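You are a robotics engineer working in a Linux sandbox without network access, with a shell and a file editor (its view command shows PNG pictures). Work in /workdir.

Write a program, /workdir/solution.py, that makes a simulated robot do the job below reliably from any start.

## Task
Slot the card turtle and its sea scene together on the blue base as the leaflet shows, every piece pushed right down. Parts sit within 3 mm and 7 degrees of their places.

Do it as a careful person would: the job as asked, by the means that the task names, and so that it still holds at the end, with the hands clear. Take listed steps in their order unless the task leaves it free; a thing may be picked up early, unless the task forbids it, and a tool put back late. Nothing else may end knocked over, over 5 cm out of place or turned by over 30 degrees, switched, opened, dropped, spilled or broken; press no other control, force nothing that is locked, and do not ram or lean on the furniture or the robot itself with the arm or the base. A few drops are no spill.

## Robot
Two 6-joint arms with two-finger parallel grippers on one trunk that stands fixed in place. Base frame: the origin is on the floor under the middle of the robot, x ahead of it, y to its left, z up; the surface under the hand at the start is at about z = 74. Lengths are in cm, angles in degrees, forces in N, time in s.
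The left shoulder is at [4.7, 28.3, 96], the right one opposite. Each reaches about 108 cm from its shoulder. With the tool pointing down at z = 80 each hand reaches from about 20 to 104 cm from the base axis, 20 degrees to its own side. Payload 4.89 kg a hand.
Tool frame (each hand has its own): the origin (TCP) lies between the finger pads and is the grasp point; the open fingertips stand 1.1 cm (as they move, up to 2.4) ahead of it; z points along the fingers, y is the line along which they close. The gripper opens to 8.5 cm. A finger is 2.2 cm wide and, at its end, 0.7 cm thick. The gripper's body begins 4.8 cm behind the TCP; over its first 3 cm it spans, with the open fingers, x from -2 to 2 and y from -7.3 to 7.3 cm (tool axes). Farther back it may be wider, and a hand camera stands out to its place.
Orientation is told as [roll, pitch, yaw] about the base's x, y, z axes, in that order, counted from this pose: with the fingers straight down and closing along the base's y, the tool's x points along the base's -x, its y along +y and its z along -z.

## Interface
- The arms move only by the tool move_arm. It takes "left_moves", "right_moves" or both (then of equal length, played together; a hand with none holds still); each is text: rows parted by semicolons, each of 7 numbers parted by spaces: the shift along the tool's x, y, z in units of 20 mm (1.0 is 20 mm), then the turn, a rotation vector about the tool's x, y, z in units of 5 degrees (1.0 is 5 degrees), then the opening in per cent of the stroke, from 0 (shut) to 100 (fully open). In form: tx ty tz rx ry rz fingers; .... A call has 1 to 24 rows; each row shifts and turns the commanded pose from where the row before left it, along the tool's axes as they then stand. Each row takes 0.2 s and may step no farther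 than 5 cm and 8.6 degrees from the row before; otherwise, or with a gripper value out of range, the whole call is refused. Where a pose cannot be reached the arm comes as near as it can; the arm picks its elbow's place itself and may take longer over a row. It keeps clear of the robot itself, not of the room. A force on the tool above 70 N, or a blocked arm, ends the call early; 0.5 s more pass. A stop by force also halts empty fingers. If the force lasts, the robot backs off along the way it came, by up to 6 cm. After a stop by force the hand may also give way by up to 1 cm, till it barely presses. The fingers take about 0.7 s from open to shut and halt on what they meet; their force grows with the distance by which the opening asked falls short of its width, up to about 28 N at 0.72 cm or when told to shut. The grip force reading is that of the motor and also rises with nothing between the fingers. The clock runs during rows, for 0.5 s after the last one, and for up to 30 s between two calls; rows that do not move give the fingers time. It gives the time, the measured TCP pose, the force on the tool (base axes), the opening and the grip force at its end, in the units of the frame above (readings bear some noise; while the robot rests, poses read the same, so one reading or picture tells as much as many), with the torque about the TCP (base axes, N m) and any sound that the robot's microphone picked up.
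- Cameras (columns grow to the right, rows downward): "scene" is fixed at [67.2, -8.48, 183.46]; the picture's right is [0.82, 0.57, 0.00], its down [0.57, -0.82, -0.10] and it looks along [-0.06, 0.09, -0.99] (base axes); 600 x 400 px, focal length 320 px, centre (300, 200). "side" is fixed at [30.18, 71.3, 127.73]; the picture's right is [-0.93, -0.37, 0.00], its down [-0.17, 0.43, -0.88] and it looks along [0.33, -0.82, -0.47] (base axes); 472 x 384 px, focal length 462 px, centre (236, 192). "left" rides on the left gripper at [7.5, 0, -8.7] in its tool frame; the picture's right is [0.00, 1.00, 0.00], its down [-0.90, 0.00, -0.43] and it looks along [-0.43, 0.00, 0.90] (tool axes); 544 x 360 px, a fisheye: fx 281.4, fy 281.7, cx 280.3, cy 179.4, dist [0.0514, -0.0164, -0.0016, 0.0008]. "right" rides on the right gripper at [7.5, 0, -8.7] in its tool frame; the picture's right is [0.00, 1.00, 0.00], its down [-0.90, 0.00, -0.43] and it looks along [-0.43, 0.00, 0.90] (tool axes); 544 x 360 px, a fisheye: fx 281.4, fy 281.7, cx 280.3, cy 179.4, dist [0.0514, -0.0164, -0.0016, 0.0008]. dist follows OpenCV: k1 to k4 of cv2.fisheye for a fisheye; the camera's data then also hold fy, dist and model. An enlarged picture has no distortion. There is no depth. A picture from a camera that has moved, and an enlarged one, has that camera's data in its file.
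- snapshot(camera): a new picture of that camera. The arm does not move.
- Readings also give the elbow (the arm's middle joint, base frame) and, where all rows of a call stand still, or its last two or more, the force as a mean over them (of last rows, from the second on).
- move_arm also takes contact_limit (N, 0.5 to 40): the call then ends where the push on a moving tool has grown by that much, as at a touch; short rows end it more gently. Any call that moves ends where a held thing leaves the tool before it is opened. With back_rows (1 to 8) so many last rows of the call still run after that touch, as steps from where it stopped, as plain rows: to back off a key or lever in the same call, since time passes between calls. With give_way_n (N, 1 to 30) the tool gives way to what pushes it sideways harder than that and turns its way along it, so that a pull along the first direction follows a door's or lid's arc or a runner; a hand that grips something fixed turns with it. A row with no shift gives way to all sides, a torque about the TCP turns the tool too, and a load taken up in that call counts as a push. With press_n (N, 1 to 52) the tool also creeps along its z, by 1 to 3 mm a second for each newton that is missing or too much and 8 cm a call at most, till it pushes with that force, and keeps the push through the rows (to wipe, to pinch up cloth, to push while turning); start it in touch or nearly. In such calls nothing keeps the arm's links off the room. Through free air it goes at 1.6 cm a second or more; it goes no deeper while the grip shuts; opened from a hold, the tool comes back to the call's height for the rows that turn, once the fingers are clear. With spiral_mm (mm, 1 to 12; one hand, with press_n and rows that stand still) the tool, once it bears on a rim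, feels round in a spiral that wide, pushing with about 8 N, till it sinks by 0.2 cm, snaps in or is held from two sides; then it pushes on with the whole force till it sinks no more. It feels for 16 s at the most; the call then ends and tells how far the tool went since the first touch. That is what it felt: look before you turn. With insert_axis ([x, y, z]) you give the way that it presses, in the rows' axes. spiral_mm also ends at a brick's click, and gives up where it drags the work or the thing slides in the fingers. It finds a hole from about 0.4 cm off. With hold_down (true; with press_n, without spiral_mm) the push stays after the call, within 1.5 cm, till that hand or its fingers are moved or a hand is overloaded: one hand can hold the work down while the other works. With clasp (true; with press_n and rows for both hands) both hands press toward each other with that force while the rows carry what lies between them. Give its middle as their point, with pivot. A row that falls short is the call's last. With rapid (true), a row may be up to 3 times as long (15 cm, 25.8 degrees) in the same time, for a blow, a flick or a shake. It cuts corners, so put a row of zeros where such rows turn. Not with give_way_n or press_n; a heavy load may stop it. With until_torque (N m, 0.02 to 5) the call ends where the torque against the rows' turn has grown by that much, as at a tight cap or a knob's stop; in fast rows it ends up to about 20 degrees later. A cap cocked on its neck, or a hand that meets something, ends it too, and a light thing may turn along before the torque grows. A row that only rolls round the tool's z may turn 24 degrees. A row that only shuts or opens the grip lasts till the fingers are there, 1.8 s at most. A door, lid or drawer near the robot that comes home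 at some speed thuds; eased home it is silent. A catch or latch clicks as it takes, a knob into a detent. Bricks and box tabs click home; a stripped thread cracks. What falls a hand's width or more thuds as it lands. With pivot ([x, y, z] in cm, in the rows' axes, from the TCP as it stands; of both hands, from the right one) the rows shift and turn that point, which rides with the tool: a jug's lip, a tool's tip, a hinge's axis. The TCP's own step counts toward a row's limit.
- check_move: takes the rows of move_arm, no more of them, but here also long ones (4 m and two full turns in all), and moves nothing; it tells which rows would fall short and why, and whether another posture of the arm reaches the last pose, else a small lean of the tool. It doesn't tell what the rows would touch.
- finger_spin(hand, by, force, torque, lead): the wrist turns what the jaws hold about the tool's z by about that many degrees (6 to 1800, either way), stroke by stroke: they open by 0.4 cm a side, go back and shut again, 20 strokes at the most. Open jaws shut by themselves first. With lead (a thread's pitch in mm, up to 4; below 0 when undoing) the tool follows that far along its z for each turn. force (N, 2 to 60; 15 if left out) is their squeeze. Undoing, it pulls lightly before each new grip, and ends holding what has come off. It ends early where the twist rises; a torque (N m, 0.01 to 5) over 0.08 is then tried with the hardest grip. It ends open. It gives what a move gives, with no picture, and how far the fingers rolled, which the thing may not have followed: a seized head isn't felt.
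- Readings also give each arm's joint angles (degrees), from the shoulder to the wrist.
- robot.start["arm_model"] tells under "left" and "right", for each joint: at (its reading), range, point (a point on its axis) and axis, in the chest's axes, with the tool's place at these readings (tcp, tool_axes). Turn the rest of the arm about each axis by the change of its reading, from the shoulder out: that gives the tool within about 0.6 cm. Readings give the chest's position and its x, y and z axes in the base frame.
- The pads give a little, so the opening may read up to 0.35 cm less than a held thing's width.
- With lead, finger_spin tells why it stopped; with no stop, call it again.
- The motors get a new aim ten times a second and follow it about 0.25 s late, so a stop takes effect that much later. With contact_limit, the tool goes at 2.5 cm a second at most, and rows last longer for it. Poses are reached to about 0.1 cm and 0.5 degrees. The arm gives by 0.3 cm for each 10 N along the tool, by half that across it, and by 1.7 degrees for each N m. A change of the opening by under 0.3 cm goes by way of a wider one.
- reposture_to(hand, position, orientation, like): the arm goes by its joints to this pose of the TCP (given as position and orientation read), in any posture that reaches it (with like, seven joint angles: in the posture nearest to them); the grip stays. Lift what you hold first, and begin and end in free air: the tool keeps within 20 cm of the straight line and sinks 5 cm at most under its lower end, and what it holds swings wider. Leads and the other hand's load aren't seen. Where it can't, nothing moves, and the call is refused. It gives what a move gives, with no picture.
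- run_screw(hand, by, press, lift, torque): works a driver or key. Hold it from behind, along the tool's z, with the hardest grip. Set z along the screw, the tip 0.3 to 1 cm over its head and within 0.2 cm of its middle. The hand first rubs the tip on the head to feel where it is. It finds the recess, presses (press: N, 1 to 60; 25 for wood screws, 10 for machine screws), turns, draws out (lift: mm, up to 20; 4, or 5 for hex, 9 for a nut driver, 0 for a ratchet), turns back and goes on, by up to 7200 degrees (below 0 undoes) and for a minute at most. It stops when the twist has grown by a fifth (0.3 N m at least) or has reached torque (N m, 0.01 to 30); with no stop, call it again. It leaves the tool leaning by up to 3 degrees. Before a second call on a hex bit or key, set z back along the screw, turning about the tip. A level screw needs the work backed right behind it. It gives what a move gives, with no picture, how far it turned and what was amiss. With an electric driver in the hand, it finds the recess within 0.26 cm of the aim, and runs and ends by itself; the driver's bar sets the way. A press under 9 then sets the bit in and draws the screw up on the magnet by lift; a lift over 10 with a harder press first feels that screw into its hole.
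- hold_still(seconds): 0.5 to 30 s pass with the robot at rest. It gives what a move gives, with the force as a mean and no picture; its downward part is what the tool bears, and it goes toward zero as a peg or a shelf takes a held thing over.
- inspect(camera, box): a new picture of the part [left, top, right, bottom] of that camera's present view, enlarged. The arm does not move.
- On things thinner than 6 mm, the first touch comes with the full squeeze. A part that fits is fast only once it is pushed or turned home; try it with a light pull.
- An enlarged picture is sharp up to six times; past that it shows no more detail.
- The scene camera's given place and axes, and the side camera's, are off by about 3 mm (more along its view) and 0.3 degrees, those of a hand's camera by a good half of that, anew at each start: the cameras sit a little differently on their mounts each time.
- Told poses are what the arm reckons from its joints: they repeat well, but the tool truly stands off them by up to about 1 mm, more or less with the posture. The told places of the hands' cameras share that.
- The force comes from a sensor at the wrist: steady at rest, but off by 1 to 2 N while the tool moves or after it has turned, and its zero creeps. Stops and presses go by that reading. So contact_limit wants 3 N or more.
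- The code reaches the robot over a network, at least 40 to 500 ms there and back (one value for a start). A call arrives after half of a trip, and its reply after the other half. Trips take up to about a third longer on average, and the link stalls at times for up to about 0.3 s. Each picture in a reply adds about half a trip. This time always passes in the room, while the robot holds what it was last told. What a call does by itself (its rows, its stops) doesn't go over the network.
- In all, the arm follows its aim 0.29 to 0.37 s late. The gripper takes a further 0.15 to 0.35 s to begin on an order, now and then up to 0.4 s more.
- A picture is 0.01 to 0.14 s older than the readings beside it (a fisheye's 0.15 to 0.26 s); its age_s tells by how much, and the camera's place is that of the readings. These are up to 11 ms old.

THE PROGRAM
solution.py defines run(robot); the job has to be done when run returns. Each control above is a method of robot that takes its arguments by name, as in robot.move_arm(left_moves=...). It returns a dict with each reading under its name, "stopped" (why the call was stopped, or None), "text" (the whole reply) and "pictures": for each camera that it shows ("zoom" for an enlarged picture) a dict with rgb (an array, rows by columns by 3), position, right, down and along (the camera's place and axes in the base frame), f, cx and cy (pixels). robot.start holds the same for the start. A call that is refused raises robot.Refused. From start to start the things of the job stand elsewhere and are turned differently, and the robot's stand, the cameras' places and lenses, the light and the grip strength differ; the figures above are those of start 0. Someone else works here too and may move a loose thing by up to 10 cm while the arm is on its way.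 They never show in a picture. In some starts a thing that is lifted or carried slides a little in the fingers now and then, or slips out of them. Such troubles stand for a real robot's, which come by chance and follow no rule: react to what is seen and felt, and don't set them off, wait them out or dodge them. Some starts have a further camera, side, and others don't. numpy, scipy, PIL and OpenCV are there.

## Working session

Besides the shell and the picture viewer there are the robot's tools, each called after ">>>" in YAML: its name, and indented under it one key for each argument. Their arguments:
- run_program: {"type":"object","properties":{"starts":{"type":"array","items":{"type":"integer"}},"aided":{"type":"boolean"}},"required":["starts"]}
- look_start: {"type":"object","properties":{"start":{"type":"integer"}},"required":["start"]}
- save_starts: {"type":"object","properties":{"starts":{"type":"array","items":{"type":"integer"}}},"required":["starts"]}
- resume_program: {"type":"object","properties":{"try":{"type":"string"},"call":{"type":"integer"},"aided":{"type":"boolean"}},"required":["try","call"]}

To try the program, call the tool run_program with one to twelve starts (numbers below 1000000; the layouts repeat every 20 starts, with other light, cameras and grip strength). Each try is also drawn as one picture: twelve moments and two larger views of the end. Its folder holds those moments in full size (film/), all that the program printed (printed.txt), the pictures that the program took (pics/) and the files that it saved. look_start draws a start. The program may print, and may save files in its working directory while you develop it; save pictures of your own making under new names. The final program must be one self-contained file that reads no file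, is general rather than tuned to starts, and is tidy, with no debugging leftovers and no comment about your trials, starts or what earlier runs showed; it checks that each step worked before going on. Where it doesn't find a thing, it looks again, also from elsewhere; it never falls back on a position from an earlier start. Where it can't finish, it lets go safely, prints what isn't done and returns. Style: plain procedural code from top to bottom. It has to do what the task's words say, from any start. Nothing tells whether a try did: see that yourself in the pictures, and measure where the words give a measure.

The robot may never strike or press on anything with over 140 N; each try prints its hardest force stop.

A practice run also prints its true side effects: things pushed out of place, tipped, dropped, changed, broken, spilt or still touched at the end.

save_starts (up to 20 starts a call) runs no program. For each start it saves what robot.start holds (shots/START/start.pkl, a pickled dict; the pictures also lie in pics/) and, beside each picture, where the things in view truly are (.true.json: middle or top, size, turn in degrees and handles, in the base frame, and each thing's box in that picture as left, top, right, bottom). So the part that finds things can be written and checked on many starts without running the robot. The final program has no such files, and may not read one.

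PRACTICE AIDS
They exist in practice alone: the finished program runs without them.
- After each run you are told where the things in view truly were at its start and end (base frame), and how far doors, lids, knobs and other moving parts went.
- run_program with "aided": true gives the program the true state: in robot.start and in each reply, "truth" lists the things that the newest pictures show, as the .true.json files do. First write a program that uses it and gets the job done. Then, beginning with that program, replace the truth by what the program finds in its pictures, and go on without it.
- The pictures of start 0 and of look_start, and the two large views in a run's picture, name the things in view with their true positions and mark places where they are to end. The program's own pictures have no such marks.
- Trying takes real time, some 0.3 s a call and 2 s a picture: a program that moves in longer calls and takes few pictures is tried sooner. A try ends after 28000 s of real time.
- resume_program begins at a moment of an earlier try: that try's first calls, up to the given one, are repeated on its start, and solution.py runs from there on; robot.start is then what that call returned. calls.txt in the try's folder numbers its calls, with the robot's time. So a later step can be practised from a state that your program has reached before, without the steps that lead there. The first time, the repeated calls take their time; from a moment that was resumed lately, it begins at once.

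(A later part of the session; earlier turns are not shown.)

```bash
cd /workdir; cat src/a_geometry.py src/b_kit.py src/c_robot.py
```

```text
"""Builds the card turtle and its sea scene on the blue base.

Poses are 4 x 4 matrices. Unless said otherwise they are in the frame of the blue base: the origin
is the middle of its top, x runs from the turtle's head to its tail, y from the front edge to the
back and z up. Lengths are in cm, angles in degrees.
"""
from functools import cache
from itertools import permutations, product
from types import SimpleNamespace

import cv2
import numpy as np
from scipy import ndimage
from scipy.optimize import least_squares
from scipy.spatial import cKDTree
from scipy.spatial.transform import Rotation

HANDS = ("left", "right")
SIDE = {"left": -1, "right": 1}
OTHER = {"left": "right", "right": "left"}
STROKE = 8.5
SHUT, AJAR, READY, TAKING = 0.0, 1.0, 1.7, 2.2  # openings of the fingers


class Trouble(Exception):
    """A step did not go as it should."""


# ---------------------------------------------------------------- geometry

def pose(position=(0, 0, 0), axes=np.eye(3)):
    result = np.eye(4)
    result[:3, :3], result[:3, 3] = axes, position
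    return result


def shift(x, y, z):
    return pose((x, y, z))


def turn(axis, angle):
    return pose(axes=Rotation.from_euler(axis, angle, degrees=True).as_matrix())


def nudge(six):
    """The pose for a shift and a rotation vector, given as six numbers."""
    return pose(six[:3], Rotation.from_rotvec(six[3:], degrees=True).as_matrix())


def difference(a, b):
    """The six numbers that nudge pose a, along its own axes, to pose b."""
    step = inverse(a) @ b
    return np.r_[step[:3, 3], Rotation.from_matrix(step[:3, :3]).as_rotvec(degrees=True)]


def inverse(a):
    return np.linalg.inv(a)


def place(a, points):
    return np.asarray(points, float) @ a[:3, :3].T + a[:3, 3]


def pointing_down(yaw, lean=0):
    """Tool axes with the fingers down and the camera in front, then leant back and turned."""
    return turn("z", yaw - 90) @ turn("y", lean) @ turn("x", 180)


def plane_grid(xs, ys):
    return np.stack([*np.meshgrid(xs, ys), np.zeros((len(ys), len(xs)))], -1)


def box_around(low, high):
    return np.array([(x, y, z) for x in (low[0], high[0]) for y in (low[1], high[1]) for z in (low[2], high[2])])


# ---------------------------------------------------------------- the kit
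# A piece has its own frame: x along the card, y up from the line on which it stands, z out of its face.

WORK_HEIGHT = 76.0  # first guess of the base's top above the floor
BASE_SIZE = (27.0, 22.5)
TABLE, TABLE_EDGE = -2.3, -19.9  # the table's top in z, and its front edge in y
# What stands on the table, from low to high: the ranges of |x| and of |y| that it covers, and its top.
TRAY = [
    (0, 41.5, 0, 14.9, -1.5),  # the board under everything
    (9.5, 14.8, 7.4, 12.5, -0.3),  # the stops at the base's corners
    (0, 13.6, 0, 11.35, 0),  # the base
    (17.2, 40.8, 0, 13.45, 0),  # the racks
]
CARD = 0.3
TAB_DEPTH = 0.95
GROOVE_DEPTH = 1.0  # the arches have no tabs and stand in grooves of the racks
SLOT_CHAMFER = 0.13
UPRIGHT = turn("x", 90)
CELL = 0.04  # grid on which the shapes are drawn
CORNER = np.array([-10.0, -3.0])

# The leaflet's steps in their order; in each the pieces and their places on the base.
STEPS = [
    [("short rib", 0, 3), ("long rib", 0, 0), ("short rib", 0, -3)],
    [("large arch", 0, 0), ("medium arch", -2.7, 0), ("medium arch", 2.7, 0), ("small arch", -5.4, 0), ("small arch", 5.4, 0)],
    [("head", -10.1, 0), ("tail", 9.6, 0)],
    [("large flipper", -4.6, 7.3), ("small flipper", 5, 7.3), ("large flipper", -4.6, -7.3), ("small flipper", 5, -7.3)],
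    [("sign", 0, 10.1), ("seaweed", -10.8, 10.1), ("seaweed", 10.8, 10.1)],
    [("coral", 0.4, -10.1), ("starfish", -10.8, -10.1), ("fish", 10.6, -10.1)],
]
LEAFLET = [entry for step in STEPS for entry in step]

# The dark line printed just inside each figure's edge; of a symmetric figure, its right half.
FIGURES = {
    "head": [
        1.53, .11, 1.25, 1.96, .71, 3.64, 1.15, 4.43, 1.15, 4.82, 1, 5.2, .42, 5.71, -.14, 5.92, -.93, 5.96,
        -1.41, 5.87, -1.79, 5.71, -2.23, 5.38, -2.47, 5.01, -2.55, 4.66, -2.48, 4.26, -2.04, 3.7, -1.21, 3.26,
        -.65, 1.63, -.47, .57, -.58, .42, -1.31, .36, -1.33, .11],
    "tail": [1.04, .11, 1.04, .49, 1.41, 2.76, .25, 2, -1.16, 1.59, -1.17, .11],
    "large flipper": [
        1.41, .12, 1.45, .32, 1.39, .58, 1.48, 1.35, 1.64, 2.07, 1.91, 2.43, 2.68, 3.04, 2.75, 3.18, 1.96, 3.31,
        1.06, 3.3, -.08, 3.19, -1.07, 2.92, -1.69, 2.57, -2.05, 2.26, -2.35, 1.88, -2.51, 1.39, -2.43, .73,
        -2.21, .36, -1.84, .11],
    "small flipper": [
        1.03, .13, 1.16, 1.13, 1.74, 2.08, 1.72, 2.18, 1.42, 2.39, .93, 2.5, .08, 2.43, -.58, 2.19, -1.08, 1.8,
        -1.47, 1.2, -1.49, .75, -1.33, .31, -1.09, .11],
    "fish": [
        .52, 1.01, .57, 1.29, .67, 1.42, 1.19, 1.55, 1.81, 1.92, 2.01, 2.2, 2.07, 2.51, 1.91, 2.92, 1.44, 3.29,
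        .72, 3.51, .08, 3.51, -.67, 3.27, -.99, 3.05, -1.3, 2.71, -1.5, 2.76, -2.14, 3.14, -2.16, 1.84,
        -2.06, 1.82, -1.45, 2.22, -1.27, 2.23, -.59, 1.6, -.54, 1.02],
    "starfish": [1.21, .11, 1.33, .26, 1.08, 1.53, 2.02, 2.39, 2.04, 2.52, 1.88, 2.63, .68, 2.75, .12, 3.94, 0, 3.99],
    "coral": [
        1.14, .12, 1.14, .37, .89, .47, .79, .71, .89, .87, 1.34, 1.18, 1.64, 1.67, 1.89, 2.71, 1.8, 2.97,
        1.55, 3.06, 1.34, 2.94, 1.06, 1.87, .94, 1.66, .68, 1.46, .5, 1.52, .4, 1.68, .4, 3.59, .34, 3.78,
        .21, 3.89, 0, 3.97],
    "seaweed": [
        1.15, .12, 1.15, .36, .99, .54, .99, .73, 1.28, 1.14, 1.55, 2.19, 2.23, 3.31, 2.28, 3.73, 2.17, 4.59,
        2.08, 4.56, 1.09, 2.29, .86, 2.22, .63, 2.5, .57, 2.65, .61, 3.01, 1.02, 3.6, .65, 4.37, .69, 4.67,
        1.05, 5.19, 1.02, 5.35, .66, 5.85, .62, 6.24, .92, 6.83, .55, 7.41, .45, 7.73, .62, 8.31, .6, 8.51,
        .18, 9.26, 0, 9.4],
    "sign": [
        1.36, .12, 1.36, .44, .98, .46, .78, .66, .78, 7.36, .94, 7.52, 4.4, 7.52, 4.68, 7.58, 4.9, 7.73,
        5.04, 7.96, 5.08, 8.22, 5.08, 10.38, 5.04, 10.64, 4.9, 10.87, 4.68, 11.02, 4.4, 11.08, 0, 11.08],
}

# The shell's pieces are slices of one dome: half width, half depth, the slice's offset, and its slits.
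RIB_SLITS, ARCH_SLITS = (-5.4, -2.7, 0, 2.7, 5.4), (-3, 0, 3)
SLICES = {
    "long rib": (7.8, 5.8, 0, RIB_SLITS), "short rib": (7.8, 5.8, 3, RIB_SLITS),
    "large arch": (5.8, 7.8, 0, ARCH_SLITS), "medium arch": (5.8, 7.8, 2.7, ARCH_SLITS),
    "small arch": (5.8, 7.8, 5.4, ARCH_SLITS),
}

# Each kind's colour and the width of its tab.
PIECES = {
    "long rib": ("teal", 4.4), "short rib": ("green", 3.6),
    "large arch": ("yellow", 0), "medium arch": ("orange", 0), "small arch": ("brown", 0),
    "head": ("lime", 2.2), "tail": ("lime", 1.6), "large flipper": ("lime", 2.4), "small flipper": ("lime", 1.6),
    "sign": ("white", 2.2), "seaweed": ("teal", 1.8),
    "starfish": ("red", 1.8), "coral": ("pink", 1.8), "fish": ("purple", 1.8),
}
SLOTS = [(x, y, PIECES[name][1] + 0.06) for name, x, y in LEAFLET if PIECES[name][1]]


def ground(points, inset=0.0):
    """The height of the tray or the table under the points; the inset draws the edges of its steps back."""
    x, y = np.abs(points[..., 0]), np.abs(points[..., 1])
    height = np.full(x.shape, TABLE, np.float32)
    for x_from, x_to, y_from, y_to, top in TRAY:
        height[(x >= x_from + inset * (x_from > 0)) & (x < x_to - inset) & (y >= y_from) & (y < y_to - inset)] = top
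    return height


def draw(mask, points, value=1, margin=0):
    corners = [np.int32(np.round((np.asarray(points) - CORNER) / CELL * 16))]
    cv2.fillPoly(mask, corners, value, shift=4)
    if margin:
        cv2.polylines(mask, corners, True, value, round(2 * margin / CELL) - 1, shift=4)


def rectangle(left, right, bottom, top):
    return [(left, bottom), (right, bottom), (right, top), (left, top)]


def draw_slice(mask, name):
    """Draws a piece of the shell, and returns the hexagons printed on it."""
    width, depth, offset, slits = SLICES[name]
    scale = np.sqrt(1 - (offset / depth) ** 2)
    angles = np.linspace(0, np.pi, 60)
    dome = np.c_[width * scale * np.cos(angles), 1.8 + 5 * scale * np.sin(angles)]
    draw(mask, [(width * scale, 0), *dome, (-width * scale, 0)])
    for x in slits:
        half = np.interp(x, *dome[::-1].T) / 2
        draw(mask, rectangle(x - 0.17, x + 0.17, *((half, 8) if "rib" in name else (-1, half))), 0)
    borders = np.array([-width * scale, *slits, width * scale])
    hexagon = 0.8 * np.array([(np.sin(a), np.cos(a)) for a in np.radians(np.arange(0, 361, 60))])
    columns = [(a + b) / 2 for a, b in zip(borders, borders[1:]) if b - a > 2]
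    return [hexagon + (x, y) for x in columns for y in (1.3, 3.2, 5.1) if y + 0.8 < np.interp(x, *dome[::-1].T)]


def draw_figure(mask, name):
    """Draws one of the figures, and returns the line printed on it."""
    line = np.reshape(FIGURES[name], (-1, 2))
    if line[-1, 0] == 0:
        line = np.r_[line, line[-2::-1] * (-1, 1)]
    draw(mask, line, margin=0.12)
    return [line if name == "fish" else np.r_[line, line[:1]]]


def along_line(line, spacing):
    length = np.r_[0, np.cumsum(np.linalg.norm(np.diff(line, axis=0), axis=1))]
    marks = np.arange(spacing / 2, length[-1], spacing)
    return np.c_[np.interp(marks, length, line[:, 0]), np.interp(marks, length, line[:, 1]), 0 * marks]


def signed_distance(mask):
    """For each cell, how far it is outside the drawn shape."""
    return np.float32(ndimage.distance_transform_edt(mask == 0) - ndimage.distance_transform_edt(mask)) * CELL


def contour(mask):
    found = max(cv2.findContours(np.uint8(mask), cv2.RETR_EXTERNAL, cv2.CHAIN_APPROX_NONE)[0], key=len)
    corners = cv2.approxPolyDP(found, 1.0, True)[:, 0] * CELL + CORNER
    return np.pad(np.r_[corners, corners[:1]], ((0, 0), (0, 1)))


def dots(mask, spacing):
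    """Evenly spread points of a drawn shape."""
    cells = np.int32(plane_grid(*(np.arange(0, size - 1, spacing / CELL) for size in mask.shape[::-1])).reshape(-1, 3))
    return cells[mask[cells[:, 1], cells[:, 0]] > 0] * CELL + (*CORNER, 0)


def sign_paints():
    """The sign is as white as the table, so it is known by its red writing and its wood-coloured post."""
    words = [plane_grid(np.linspace(-half, half, 15), (y - 0.12, y + 0.12)).reshape(-1, 3) for half, y in ((1.5, 8.55), (1, 10))]
    around = along_line(np.array([(-2.2, 7.7), (2.2, 7.7), (2.2, 9), (1.5, 11), (-1.5, 11), (-2.2, 9), (-2.2, 7.7)]), 0.35)
    post, margins = (plane_grid(xs, np.arange(1, 7.1, 0.4)).reshape(-1, 3) for xs in ((-0.45, 0, 0.45), (-0.84, 0.84)))
    return [SimpleNamespace(colours=("red", "pink"), inside=np.concatenate(words), ring=around, gaps=0.7),
            SimpleNamespace(colours=("wood", "tan", "brown", "orange"), inside=post, ring=margins, gaps=0)]


def depth_in(kind, points):
    """How far inside the piece's outline the points lie, given in its own frame."""
    return -sample(kind.distance, (points[:, :2] - CORNER) / CELL, outside=9)


def make_kind(name):
    """The shape of one kind of piece, and the points by which it is recognised."""
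    colour, tab = PIECES[name]
    painted = np.zeros((425, 501), np.uint8)
    lines = draw_slice(painted, name) if name in SLICES else draw_figure(painted, name)
    mask = painted.copy()
    if name == "fish":
        draw(mask, rectangle(-1.28, 1.28, 0, 0.55))
        draw(mask, rectangle(-0.64, 0.64, 0, 1))
    if tab:
        draw(mask, rectangle(-tab / 2, tab / 2, -TAB_DEPTH, 0))
    for hexagon in lines if name in SLICES else []:
        draw(painted, hexagon, 0)
    if tab and name != "fish":
        draw(painted, rectangle(-tab / 2, tab / 2, -TAB_DEPTH, 0.3))
    distance, core, outline = signed_distance(mask), signed_distance(painted) < -0.15, contour(mask)
    paint = SimpleNamespace(colours=(colour,), inside=dots(core, CELL * np.sqrt(core.sum() / 110)),
                            ring=along_line(contour(distance < 0.3), 0.35), gaps=0)
    return SimpleNamespace(
        name=name, tab=tab, colour=colour, paints=sign_paints() if name == "sign" else [paint],
        lines=np.concatenate([along_line(line, 0.27 if name in SLICES else 0.15) for line in lines]),
        outline=outline, distance=distance, area=dots(mask, 0.2),
        cloud=np.r_[along_line(outline, 0.3), dots(distance < -0.4, 0.8)],
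        middle=(outline.min(0) + outline.max(0)) / 2, symmetric=name in SLICES or FIGURES[name][-2] == 0)


KINDS = {name: make_kind(name) for name in PIECES}


# ---------------------------------------------------------------- moving the arms

ELBOW_ROOM = 56.0  # how far a joint may stand out to either side of the base's first place; beyond that is the wall
NEAREST = 27.0  # how near a hand may come to the robot's own trunk


def told_pose(reading, hand):
    """The measured tool pose in the robot's frame."""
    axes = Rotation.from_euler("xyz", reading[hand + "_orientation"], degrees=True).as_matrix()
    return pose(reading[hand + "_position"], axes @ np.diag([-1.0, 1.0, -1.0]))


def tool(job, hand):
    return inverse(job.base[hand]) @ told_pose(job.reading, hand)


def aim(job, hand):
    """The pose that the arm was last told to take."""
    return inverse(job.base[hand]) @ job.aim[hand]


def measure_arm(start, hand):
    model = start["arm_model"][hand]
    root, _, _, elbow, wrist, bend, roll = np.array(model["point"])
    across = np.array(model["axis"][1])
    links = [np.linalg.norm(np.cross(link, across)) for link in (elbow - root, wrist - elbow)]
    centre = bend + np.array(model["axis"][5]) * ((roll - bend) @ model["axis"][5])
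    return SimpleNamespace(root=root + start["chest position"], length=sum(links), offset=abs((roll - root) @ across),
                           wrist=np.linalg.norm(centre - bend), hand=np.linalg.norm(model["tcp"] - centre))


def posture(job, hand, goal):
    """For a tool pose: the arm's reach to spare, the sine of the wrist's bend, its roll, and how far the arm stands out."""
    arm, goal = job.arm[hand], job.base[hand] @ goal
    centre = place(goal, (0, 0, -arm.hand)) - arm.root
    bearing = np.arctan2(centre[1], centre[0]) - SIDE[hand] * np.arcsin(min(1, arm.offset / np.hypot(*centre[:2])))
    across = np.array([-np.sin(bearing), np.cos(bearing), 0])
    axis = np.cross(goal[:3, 2], across)
    bend = np.linalg.norm(axis)
    forearm_end = centre - arm.wrist * axis / bend
    forearm_end -= across * (forearm_end @ across)
    joints = place(inverse(job.base[hand] @ job.room), arm.root + np.array([centre, forearm_end]))
    return SimpleNamespace(spare=arm.length - np.linalg.norm(forearm_end), bend=bend, out=np.abs(joints[:, 0]).max(),
                           roll=np.degrees(np.arctan2(axis @ goal[:3, 1], -axis @ goal[:3, 0])))


def in_reach(job, hand, *goals):
    postures = (posture(job, hand, goal) for goal in goals)
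    return all((job.base[hand] @ goal)[0, 3] > NEAREST for goal in goals) and all(
        0.3 < arm.spare < 65 and arm.bend > 0.4 and abs(arm.roll) < 165 and arm.out < ELBOW_ROOM for arm in postures)


def sweep(job, hand, start, end, step):
    """Evenly spaced poses after the start up to the end, turning the way that the wrist can roll."""
    twist = posture(job, hand, end).roll - posture(job, hand, start).roll
    swing = difference(start, end @ turn("z", -twist))
    angle = np.linalg.norm(swing[3:] + (0, 0, twist)) + 0.1 * abs(twist)
    count = int(max(1, np.ceil(np.linalg.norm(swing[:3]) / step), np.ceil(angle / 8)))
    return [start @ nudge(swing * i / count) @ turn("z", twist * i / count) for i in range(1, count + 1)]


def drive(job, hand, goals, opening=None, step=4.5, rest=0, **options):
    """Moves one hand through the goals, and returns why it stopped early, if it did."""
    if opening is not None:
        job.opening[hand] = min(opening, STROKE)
    path = [aim(job, hand)]
    for goal in goals:
        path += sweep(job, hand, path[-1], goal, step)
    path += path[-1:] * rest
    steps = [difference(a, b) / [2, 2, 2, 5, 5, 5] for a, b in zip(path, path[1:])]
    rows = [" ".join("%.4f" % value for value in (*row, 100 * job.opening[hand] / STROKE)) for row in steps]
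    # The force reading drifts as the tool turns, so a move that goes by feel turns only so far in one call.
    count = 8 if "contact_limit" in options and np.abs(steps)[:, 3:].max() > 0.5 else 24
    for first in range(0, len(rows), count):
        job.reading = job.robot.move_arm(**{hand + "_moves": ";".join(rows[first:first + count])}, **options)
        if job.reading["stopped"]:
            break
    # Rows are relative, so keep the reckoned aim tied to the readings without copying their play.
    error = difference(path[-1], tool(job, hand))
    plain = not job.reading["stopped"] and "press_n" not in options and np.linalg.norm(error[:3]) < 0.2
    job.aim[hand] = job.base[hand] @ path[-1] @ nudge(error * (0.3 if plain else 1.0))
    return job.reading["stopped"]


def move(job, hand, *goals, **options):
    """A move through free air."""
    stopped = drive(job, hand, goals, **options)
    if stopped:
        raise Trouble("the %s hand %s" % (hand, stopped))
    if goals and np.linalg.norm(goals[-1][:3, 3] - tool(job, hand)[:3, 3]) > 1.5:
        raise Trouble("the %s hand did not get there" % hand)


# ---------------------------------------------------------------- cameras

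def camera_pose(picture):
    axes = Rotation.from_matrix(np.column_stack([picture["right"], picture["down"], picture["along"]]))
    return pose(picture["position"], axes.as_matrix())


def project(view, points):
    """Pixel places of points; the middle of the top left pixel is (0, 0)."""
    lens, points = view.lens, np.asarray(points)
    to_camera = inverse(view.pose).astype(np.result_type(points, np.float32))
    x, y, z = np.moveaxis(points @ to_camera[:3, :3].T + to_camera[:3, 3], -1, 0)
    scale = 1 / np.maximum(z, 1e-3)
    if lens.get("model") == "fisheye":
        radius = np.hypot(x, y) + 1e-9
        angle = np.arctan2(radius, z)
        scale = angle * np.polyval([*lens["dist"][::-1], 1], angle ** 2) / radius
    return np.stack([lens["cx"] + lens["f"] * x * scale, lens["cy"] + lens.get("fy", lens["f"]) * y * scale], -1) - 0.5


def sample(image, pixels, outside=0):
    """The image's values at the given pixel places, which may have any shape."""
    flat = np.asarray(pixels, np.float32).reshape(-1, 2)
    padded = np.pad(flat, ((0, -len(flat) % 1024), (0, 0))).reshape(-1, 1024, 2)
    values = cv2.remap(image, padded, None, cv2.INTER_LINEAR, borderValue=(outside,) * 4)
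    return values.reshape(-1, *image.shape[2:])[:len(flat)].reshape(*np.shape(pixels)[:-1], *image.shape[2:])


def viewpoint(job, hand, target, distance, yaw, lean, above=10):
    """The tool pose that shows the target at that distance, so many degrees above the picture's middle."""
    axes = pointing_down(yaw, lean)
    spot = place(job.mount[hand] @ turn("x", above), (0, 0, distance))
    return shift(*(np.asarray(target) - place(axes, spot))) @ axes


def photograph(job, hand, points):
    """An enlarged picture of the points from where the hand is."""
    lens = job.robot.start["pictures"][hand]
    size = np.array(lens["rgb"].shape[1::-1])
    pixels = project(SimpleNamespace(pose=tool(job, hand) @ job.mount[hand], lens=lens), points)
    low, high = pixels.min(0), pixels.max(0)
    half = np.clip((high - low).max() / 2, 45, size.min() / 2)
    middle = np.clip((low + high) / 2, half, size - half)
    box = [int(value) for value in (*(middle - half), *(middle + half))]
    picture = job.robot.inspect(camera=hand, box=box)["pictures"]["zoom"]
    told = camera_pose(picture)
    return SimpleNamespace(rgb=picture["rgb"], lens=picture, told=told,
                           pose=inverse(job.base[hand]) @ told @ job.mount_error[hand])
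```

```bash
cd /workdir; cat src/d_base.py src/e_vision.py
```

```text
# ---------------------------------------------------------------- finding the base

# Views as distance, yaw towards the hand's own side, lean, and angle above the middle of the picture.
CALIBRATION_VIEWS = [
    (34, 0, -10, 10), (34, 90, -10, 10), (36, 60, 20, 10), (34, 0, 20, 10), (34, -70, -10, 10), (36, 35, 15, -12),
    (38, 30, 0, 10), (32, -30, 0, 10), (30, 120, 0, 10),
]


def blue_in(rgb):
    hue, saturation, value = np.moveaxis(cv2.cvtColor(cv2.GaussianBlur(rgb, (0, 0), 1), cv2.COLOR_RGB2HSV), -1, 0)
    return (hue > 88) & (hue < 118) & (saturation > 55) & (value > 45)


def base_among(blue, grid, leeway):
    """The pose of the patch that is as large as the base, in a map of what is blue on a level grid; None if there is none."""
    labels, count = ndimage.label(ndimage.binary_fill_holes(blue))
    for label in range(1, count + 1):
        points = np.float32(grid[labels == label][:, :2])
        centre, size, angle = cv2.minAreaRect(points)
        if size[0] < size[1]:
            size, angle = size[::-1], angle + 90
        if np.allclose(size, BASE_SIZE, rtol=leeway) and cv2.contourArea(cv2.convexHull(points)) > 0.9 * size[0] * size[1]:
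            return shift(*centre, grid[0, 0, 2]) @ turn("z", angle)
    return None


def base_in(picture):
    """The rough pose of the base in the robot's frame, if the picture shows all of it."""
    grid = plane_grid(np.arange(20, 120, 0.2), np.arange(-70, 70, 0.2)) + (0, 0, WORK_HEIGHT)
    view = SimpleNamespace(pose=camera_pose(picture), lens=picture)
    found = base_among(blue_in(sample(picture["rgb"], project(view, grid))), grid, 0.15)
    return found if found is None or found[0, 1] > 0 else found @ turn("z", 180)


def find_base(job):
    """Clears the view and finds the base, from above or else with the hands' cameras."""
    for hand in HANDS:
        move(job, hand, shift(38 * SIDE[hand], 38, 106) @ pointing_down(0), opening=SHUT)
    found = base_in(job.robot.snapshot(camera="scene")["pictures"]["scene"])
    for hand, ahead in [(hand, ahead) for ahead in (45, 65) for hand in HANDS]:
        if found is None:
            rest = aim(job, hand)
            move(job, hand, shift(8 * SIDE[hand], ahead, 116) @ pointing_down(0))
            found = base_in(job.robot.snapshot(camera=hand)["pictures"][hand])
            move(job, hand, rest)
    if found is None:
        raise Trouble("the blue base is not to be seen")
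    job.base = dict.fromkeys(HANDS, found)


def slots_in(view):
    """Pairs each slot of the base that the view shows with its pixel place."""
    xs, ys = np.arange(-16, 16, 0.05), np.arange(-14, 14, 0.05)
    grid = plane_grid(xs, ys) - (0, 0, SLOT_CHAMFER)
    flat = sample(view.rgb, project(view, grid))
    labels, count = ndimage.label(ndimage.binary_fill_holes(blue_in(flat)))
    if not count:
        return []
    board = labels == 1 + np.argmax(np.bincount(labels.ravel())[1:])
    blue = np.ascontiguousarray(flat[..., 2])
    shade = blue / np.maximum(cv2.medianBlur(blue, 41), 1.0)
    labels, count = ndimage.label((shade < 0.6) & board)
    pairs = []
    for label in range(1, count + 1):
        weights = np.clip((0.75 - shade) / 0.3, 0, 1) * ndimage.binary_dilation(labels == label, iterations=2)
        middle = np.tensordot(weights, grid, 2) / weights.sum()
        length = np.sqrt(12 * (weights * (grid[..., 0] - middle[0]) ** 2).sum() / weights.sum())
        x, y, slot_length = min(SLOTS, key=lambda slot: np.hypot(*(middle[:2] - slot[:2])))
        if np.hypot(middle[0] - x, middle[1] - y) < 1.4 and abs(length - slot_length) < 0.4:
            pairs.append(((x, y, -SLOT_CHAMFER), project(view, middle)))
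    return pairs


def adjust(job, hand, sightings):
    """Fits the camera's place on the hand and the base's pose to the slots seen so far."""
    start = job.base[hand]

    def misses(values):
        base, mount, play = start @ nudge(values[:6]), nudge(values[6:12]), values[12:].reshape(-1, 6)
        result = []
        for (view, pairs), loose in zip(sightings, play):
            moved = SimpleNamespace(pose=inverse(base) @ view.told @ mount @ nudge(loose), lens=view.lens)
            result.append((project(moved, [pair[0] for pair in pairs]) - [pair[1] for pair in pairs]).ravel() / 0.3)
        tilt = np.degrees(base[:2, 2]) / 0.04
        return np.concatenate([*result, tilt, values[6:12] / np.repeat([0.12, 0.2], 3), play.ravel() / 0.04])

    fit = least_squares(misses, np.zeros(12 + 6 * len(sightings)), loss="soft_l1")
    job.base[hand], job.mount_error[hand] = start @ nudge(fit.x[:6]), nudge(fit.x[6:12])
    return np.median(np.abs(fit.fun))


def calibrate(job, hand):
    """Learns where this arm finds the base, how its camera sits and how it renders colours, from the empty base."""
    sightings, miss = [], np.inf
    for distance, yaw, lean, above in CALIBRATION_VIEWS:
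        goal = viewpoint(job, hand, (0, 0, 0), distance, SIDE[hand] * yaw, lean, above)
        if len(sightings) == 6 or not in_reach(job, hand, goal):
            continue
        move(job, hand, goal, opening=STROKE, rest=2)
        view = photograph(job, hand, box_around((-13, -11.5, 0), (13, 11.5, 0)))
        pairs = slots_in(view)
        if len(pairs) >= 9:
            sightings.append((view, pairs))
            miss = adjust(job, hand, sightings)
    if len(sightings) < 3 or miss > 2.5:
        raise Trouble("the %s hand's camera cannot make out the slots of the base" % hand)
    board = plane_grid(range(-10, 11), range(-9, 10)).reshape(-1, 3)
    job.balance[hand] = BASE_BLUE / np.median(np.concatenate([sample(view.rgb, project(view, board)) for view, _ in sightings]), 0)


# ---------------------------------------------------------------- recognising the pieces

BASE_BLUE = (92, 152, 198)  # every picture is balanced so that the base has this colour
# Hues as (log red/green, log blue/yellow). Paler prints on a piece count as no colour in particular.
HUES = [
    ("teal", -0.79, 0.34), ("green", -0.53, -0.36), ("green", -0.45, -0.53), ("lime", -0.29, -0.54), ("lime", -0.31, -0.38),
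    ("yellow", 0.1, -1.05), ("orange", 0.45, -0.97), ("orange", 0.28, -0.7), ("brown", 0.34, -0.45), ("brown", 0.36, -0.55),
    ("red", 0.87, -0.5), ("pink", 0.4, -0.04), ("purple", 0.29, 0.4), ("white", -0.02, 0), ("wood", 0.11, -0.3),
    ("wood", 0.17, -0.42), ("tan", 0.22, -0.5), ("blue", -0.47, 0.48), ("blue", -0.6, 0.58),
    ("pale", -0.55, 0.22), ("pale", 0.04, -0.6), ("pale", -0.7, 0.8),
]
ALIKE = [{"green", "lime"}, {"yellow", "orange", "brown"}, {"red", "pink"}]  # the light between the pieces may mix these up
SURE = 0.45  # the least quality of a fit that counts as the piece
PLAIN = 0.18  # the score of a fit that ends the search for a lost piece
FAR = 200.0
COLOURS = ["dark"] + [hue[0] for hue in HUES]


def analyse(view, balance):
    """Adds to the view the colour of each pixel and a map of its thin dark lines."""
    level = np.log(cv2.GaussianBlur(np.float32(view.rgb), (0, 0), 0.9) * np.float32(balance) + 8)
    a, b = level[..., 0] - level[..., 1], level[..., 2] - level[..., :2].mean(-1)
    view.colour = 1 + np.argmin([(a - x) ** 2 + 0.5 * (b - y) ** 2 for _, x, y in HUES], 0)
    view.colour[(level.max(-1) < 3.7) | (has_colour(view, "white") & (level.mean(-1) < 4.75))] = 0
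    # The light from the base makes the brown card look like wood, but there is no wood in front of the base.
    on_base = covered_by(view, along_line(np.array(rectangle(-13, 13, -11, 11) + [(-13, -11)]), 2))
    view.colour[on_base & has_colour(view, "wood")] = COLOURS.index("brown")
    grey = np.log(cv2.GaussianBlur(np.float32(view.rgb).max(-1), (0, 0), 0.7) + 8)
    darker = cv2.morphologyEx(grey, cv2.MORPH_BLACKHAT, cv2.getStructuringElement(cv2.MORPH_ELLIPSE, (7, 7)))
    view.lines = np.maximum(darker - 0.03, 0)


def likeness(kind, other):
    """How far the other kind's paint may pass for this kind's, from 0 to 1."""
    colours, others_colours = set(kind.paints[0].colours), set(other.paints[0].colours)
    return 1.0 if colours & others_colours else 0.65 * any(group & colours and group & others_colours for group in ALIKE)


def has_colour(view, *names):
    return np.isin(COLOURS, names)[view.colour]


def covered_by(view, *outlines):
    """The pixels inside the outlines, with a little to spare."""
    mask = np.zeros(view.rgb.shape[:2], np.uint8)
    for outline in outlines:
        corners = [np.int32(np.clip(project(view, outline), -9000, 9000))]
        cv2.fillPoly(mask, corners, 1)
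        cv2.polylines(mask, corners, True, 1, 7)
    return mask > 0


def distances(view, piece):
    """For each pixel how far ahead of the camera the piece is; far away where it is not."""
    local, lens, result = inverse(view.pose) @ piece.pose, view.lens, np.full(view.rgb.shape[:2], FAR, np.float32)
    rows, columns = np.nonzero(covered_by(view, *(place(piece.pose, piece.kind.outline + (0, 0, z)) for z in (-CARD / 2, CARD / 2))))
    rays = np.c_[columns - lens["cx"], rows - lens["cy"], np.full(len(rows), lens["f"])] / lens["f"]
    depths = place(local, piece.kind.outline)[:, 2].clip(1)
    result[rows, columns] = 1 / np.clip(rays @ local[:3, 2] / (local[:3, 3] @ local[:3, 2]), 1 / depths.max(), 1 / depths.min())
    return result


def evidence(view, kind, others):
    """Maps, from blurred to sharp, of what speaks for the piece at each pixel of the view.

    The layers are: how far one can see there, past the fingers and the other known pieces; its printed
    lines; and each of its paints (+1) against the background (-1).
    """
    sight = np.float32(FAR * ~ndimage.binary_opening(has_colour(view, "dark"), iterations=3))
    near = cv2.dilate(np.uint8(has_colour(view, kind.colour)), np.ones((9, 9))) > 0
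    lines = near * np.minimum(view.lines / max(0.08, np.percentile(view.lines[near], 97) if near.any() else 0), 1.2)
    background, doubt = has_colour(view, "wood", "blue", "white"), np.zeros_like(sight)
    for piece in others:
        ahead, alike = distances(view, piece), likeness(kind, piece.kind)
        sight, doubt = np.minimum(sight, ahead), np.maximum(doubt, alike * (ahead < FAR))
        if alike < 1:
            background |= (ahead < FAR) & has_colour(view, piece.kind.colour)
    layers = [lines / (1 + doubt)]
    for paint in kind.paints:
        brush = np.ones((1 + 2 * int(paint.gaps * view.lens["f"] / 60),) * 2)
        own = cv2.morphologyEx(np.uint8(has_colour(view, *paint.colours)), cv2.MORPH_CLOSE, brush) > 0
        layers.append(np.where(own, 1 - doubt, -1.0 * background))
    maps = [np.dstack([sight, cv2.GaussianBlur(np.float32(np.dstack([layers[0] * gain, *layers[1:]])), (0, 0), blur)])
            for blur, gain in ((4, 2), (2, 1.5), (0.8, 1))]
    return SimpleNamespace(pose=view.pose, lens=view.lens, maps=maps)


def match(views, sharpness, kind, poses, stride=1):
    """For each of the poses: a score for how well the piece agrees with the views, and how much of it shows."""
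    groups = [kind.lines, *(paint.inside for paint in kind.paints), *(paint.ring for paint in kind.paints)]
    groups, poses = [points[::stride] for points in groups], np.float32(poses)
    where = np.float32(np.concatenate(groups)) @ poses[:, :3, :3].transpose(0, 2, 1) + poses[:, None, :3, 3]
    sunk = ground(where) - where[..., 2]
    score, visible = np.zeros((2, len(poses)))
    for view in views:
        to_camera = np.float32(view.pose[:3, 3]) - where
        direction = to_camera.mean(1)
        facing = (direction * poses[:, :3, 2]).sum(1) / np.linalg.norm(direction, axis=1)
        face = np.float32(np.sign(facing) * CARD / 2)[:, None, None] * poses[:, None, :3, 2]
        values = sample(view.maps[sharpness], project(view, where + face))
        shown = (sunk < 0.05) & (values[..., 0] > -to_camera @ np.float32(view.pose[:3, 2]) - 0.4)
        lines, *parts = np.split(values * shown[..., None], np.cumsum([len(points) for points in groups[:-1]]), 1)
        count = len(kind.paints)
        colour = sum(parts[i][..., 2 + i].mean(1) - parts[count + i][..., 2 + i].clip(0).mean(1) for i in range(count))
        score += np.abs(facing) * (colour / count + 1.5 * lines[..., 1].mean(1))
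        visible += np.abs(facing) * shown.mean(1)
    # Only what stands in a slot reaches into the tray.
    too_deep = (sunk.max(1) - 0.6 - poses[:, 2, 1].clip(0) ** 4).clip(0)
    return score / len(views) - 0.2 * too_deep, visible / len(views)


def nudges(sixes):
    result = np.tile(np.eye(4), (len(sixes), 1, 1))
    result[:, :3, 3] = sixes[:, :3]
    result[:, :3, :3] = Rotation.from_rotvec(sixes[:, 3:], degrees=True).as_matrix()
    return result


def fit(views, kind, guess, spread, pivot=(0, 0, 0), rounds=(4, 4, 6), count=160):
    """The pose near the guess that agrees best with the views, with its score and the score for what shows of it.

    The spread tells how far off the guess may be along and about the piece's own axes at the pivot.
    """
    random = np.random.default_rng(0)
    before, after = guess @ shift(*pivot), shift(*-np.asarray(pivot, float))
    mean, scatter = np.zeros(6), np.eye(6)
    for sharpness in np.repeat([0, 1, 2], rounds):
        tries = np.r_[[mean], random.multivariate_normal(mean, scatter, count)]
        scores = match(views, sharpness, kind, before @ nudges(tries * spread) @ after)[0]
        best = tries[np.argsort(0.001 * (tries ** 2).sum(1) - scores)[:count // 8]]
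        scatter = 0.25 * scatter + 0.75 * (best - mean).T @ (best - mean) / len(best)
        mean = best.mean(0)
    result = before @ nudge(mean * spread) @ after
    (score,), (visible,) = match(views, 2, kind, result[None])
    return SimpleNamespace(kind=kind, pose=result, score=score, quality=score / max(visible, 0.15))


def best_fits(views, kind, poses, spread, count):
    """Fits from the most promising of many poses, the best first."""
    for stride, keep in ((6, 2000), (1, 300)):
        scores = np.concatenate([match(views, 0, kind, part, stride)[0] for part in np.array_split(poses, 12)])
        poses = poses[np.argsort(-scores)[:keep]]
    fits, corners = [], box_around(kind.outline.min(0), kind.outline.max(0))
    while len(fits) < count and len(poses):
        fits.append(fit(views, kind, poses[0], spread, kind.middle))
        for tried in (poses[0], fits[-1].pose):
            poses = poses[np.abs((poses - tried)[:, :3] @ np.c_[corners, np.ones(8)].T).max((1, 2)) > 1.5]
    return sorted(fits, key=lambda found: -found.score)


def coloured_spots(views, low, high, count, random):
    """Random points between the corners low and high at which the views agree on the piece's colour."""
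    spots = np.float32(random.uniform(low, high, (400000, 3)))
    spots = spots[spots[:, 2] > ground(spots)]
    votes = np.mean([sample(view.maps[1], project(view, spots))[:, 2].clip(0) for view in views], 0, dtype=float) ** 5 + 1e-12
    return spots[random.choice(len(spots), count, p=votes / votes.sum())]


def poses_at(spots, kind, poses, random):
    """The poses, each shifted so that some coloured point of the piece lies at its spot."""
    marks = random.choice(kind.paints[0].inside, len(spots))
    poses[:, :3, 3] = spots - np.einsum("nij,nj->ni", poses[:, :3, :3], marks)
    return poses


def find_standing(views, kind, low, high):
    """Fits of a piece that stands in a slot of a rack, facing either way."""
    random = np.random.default_rng(0)
    poses = random.choice([UPRIGHT, turn("z", 180) @ UPRIGHT][:2 - kind.symmetric], 12000)
    poses = poses_at(coloured_spots(views, low, high, len(poses), random), kind, poses, random)
    poses[:, 2, 3] = 0 if kind.tab else -GROOVE_DEPTH
    return best_fits(views, kind, poses, (0.3, 0, 0.3, 0.7, 0.7, 0), 3)


def find_fallen(views, kind, low, high, count=8):
    """The best fit of a piece that may stand, lean or lie in any way."""
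    random = np.random.default_rng(0)
    poses = np.tile(np.eye(4), (90000, 1, 1))
    poses[:, :3, :3] = Rotation.random(len(poses), random).as_matrix()
    flat = np.c_[random.choice([0, 180], 15000), random.uniform(0, 360, 15000)]
    poses[:15000, :3, :3] = Rotation.from_euler("xz", flat, degrees=True).as_matrix()
    poses[15000:18000] = random.choice([turn("z", angle) @ UPRIGHT for angle in (0, 90, 180, 270)], 3000)
    poses = poses_at(coloured_spots(views, low, high, len(poses), random), kind, poses, random)
    found = best_fits(views, kind, poses, (0.4, 0.4, 0.4, 8, 8, 8), count)[0]
    return fit(views, kind, found.pose, (0.15, 0.15, 0.15, 3, 3, 3), kind.middle, rounds=(0, 3, 9))


def find_in_racks(racks, wanted, known):
    """The wanted pieces that stand in the racks, each given by its views and corners; the clearest is taken first."""
    wanted, found, best = list(wanted), [], {}
    while wanted:
        for name, side in sorted(set(product(wanted, racks)) - set(best)):
            views, low, high = racks[side]
            best[name, side] = find_standing([evidence(view, KINDS[name], known + found) for view in views], KINDS[name], low, high)
        spots = [piece.pose[:3, 3] for piece in known + found]
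        fits = [(one, side) for name, side in product(wanted, racks) for one in best[name, side]
                if one.quality > SURE and all(np.linalg.norm(one.pose[:3, 3] - spot) > 4 for spot in spots)]
        if not fits:
            break
        clearest, its_side = max(fits, key=lambda entry: entry[0].score)
        found.append(clearest)
        wanted.remove(clearest.kind.name)
        best = {(name, side): fits for (name, side), fits in best.items() if side != its_side or not likeness(KINDS[name], clearest.kind)}
    return found
```

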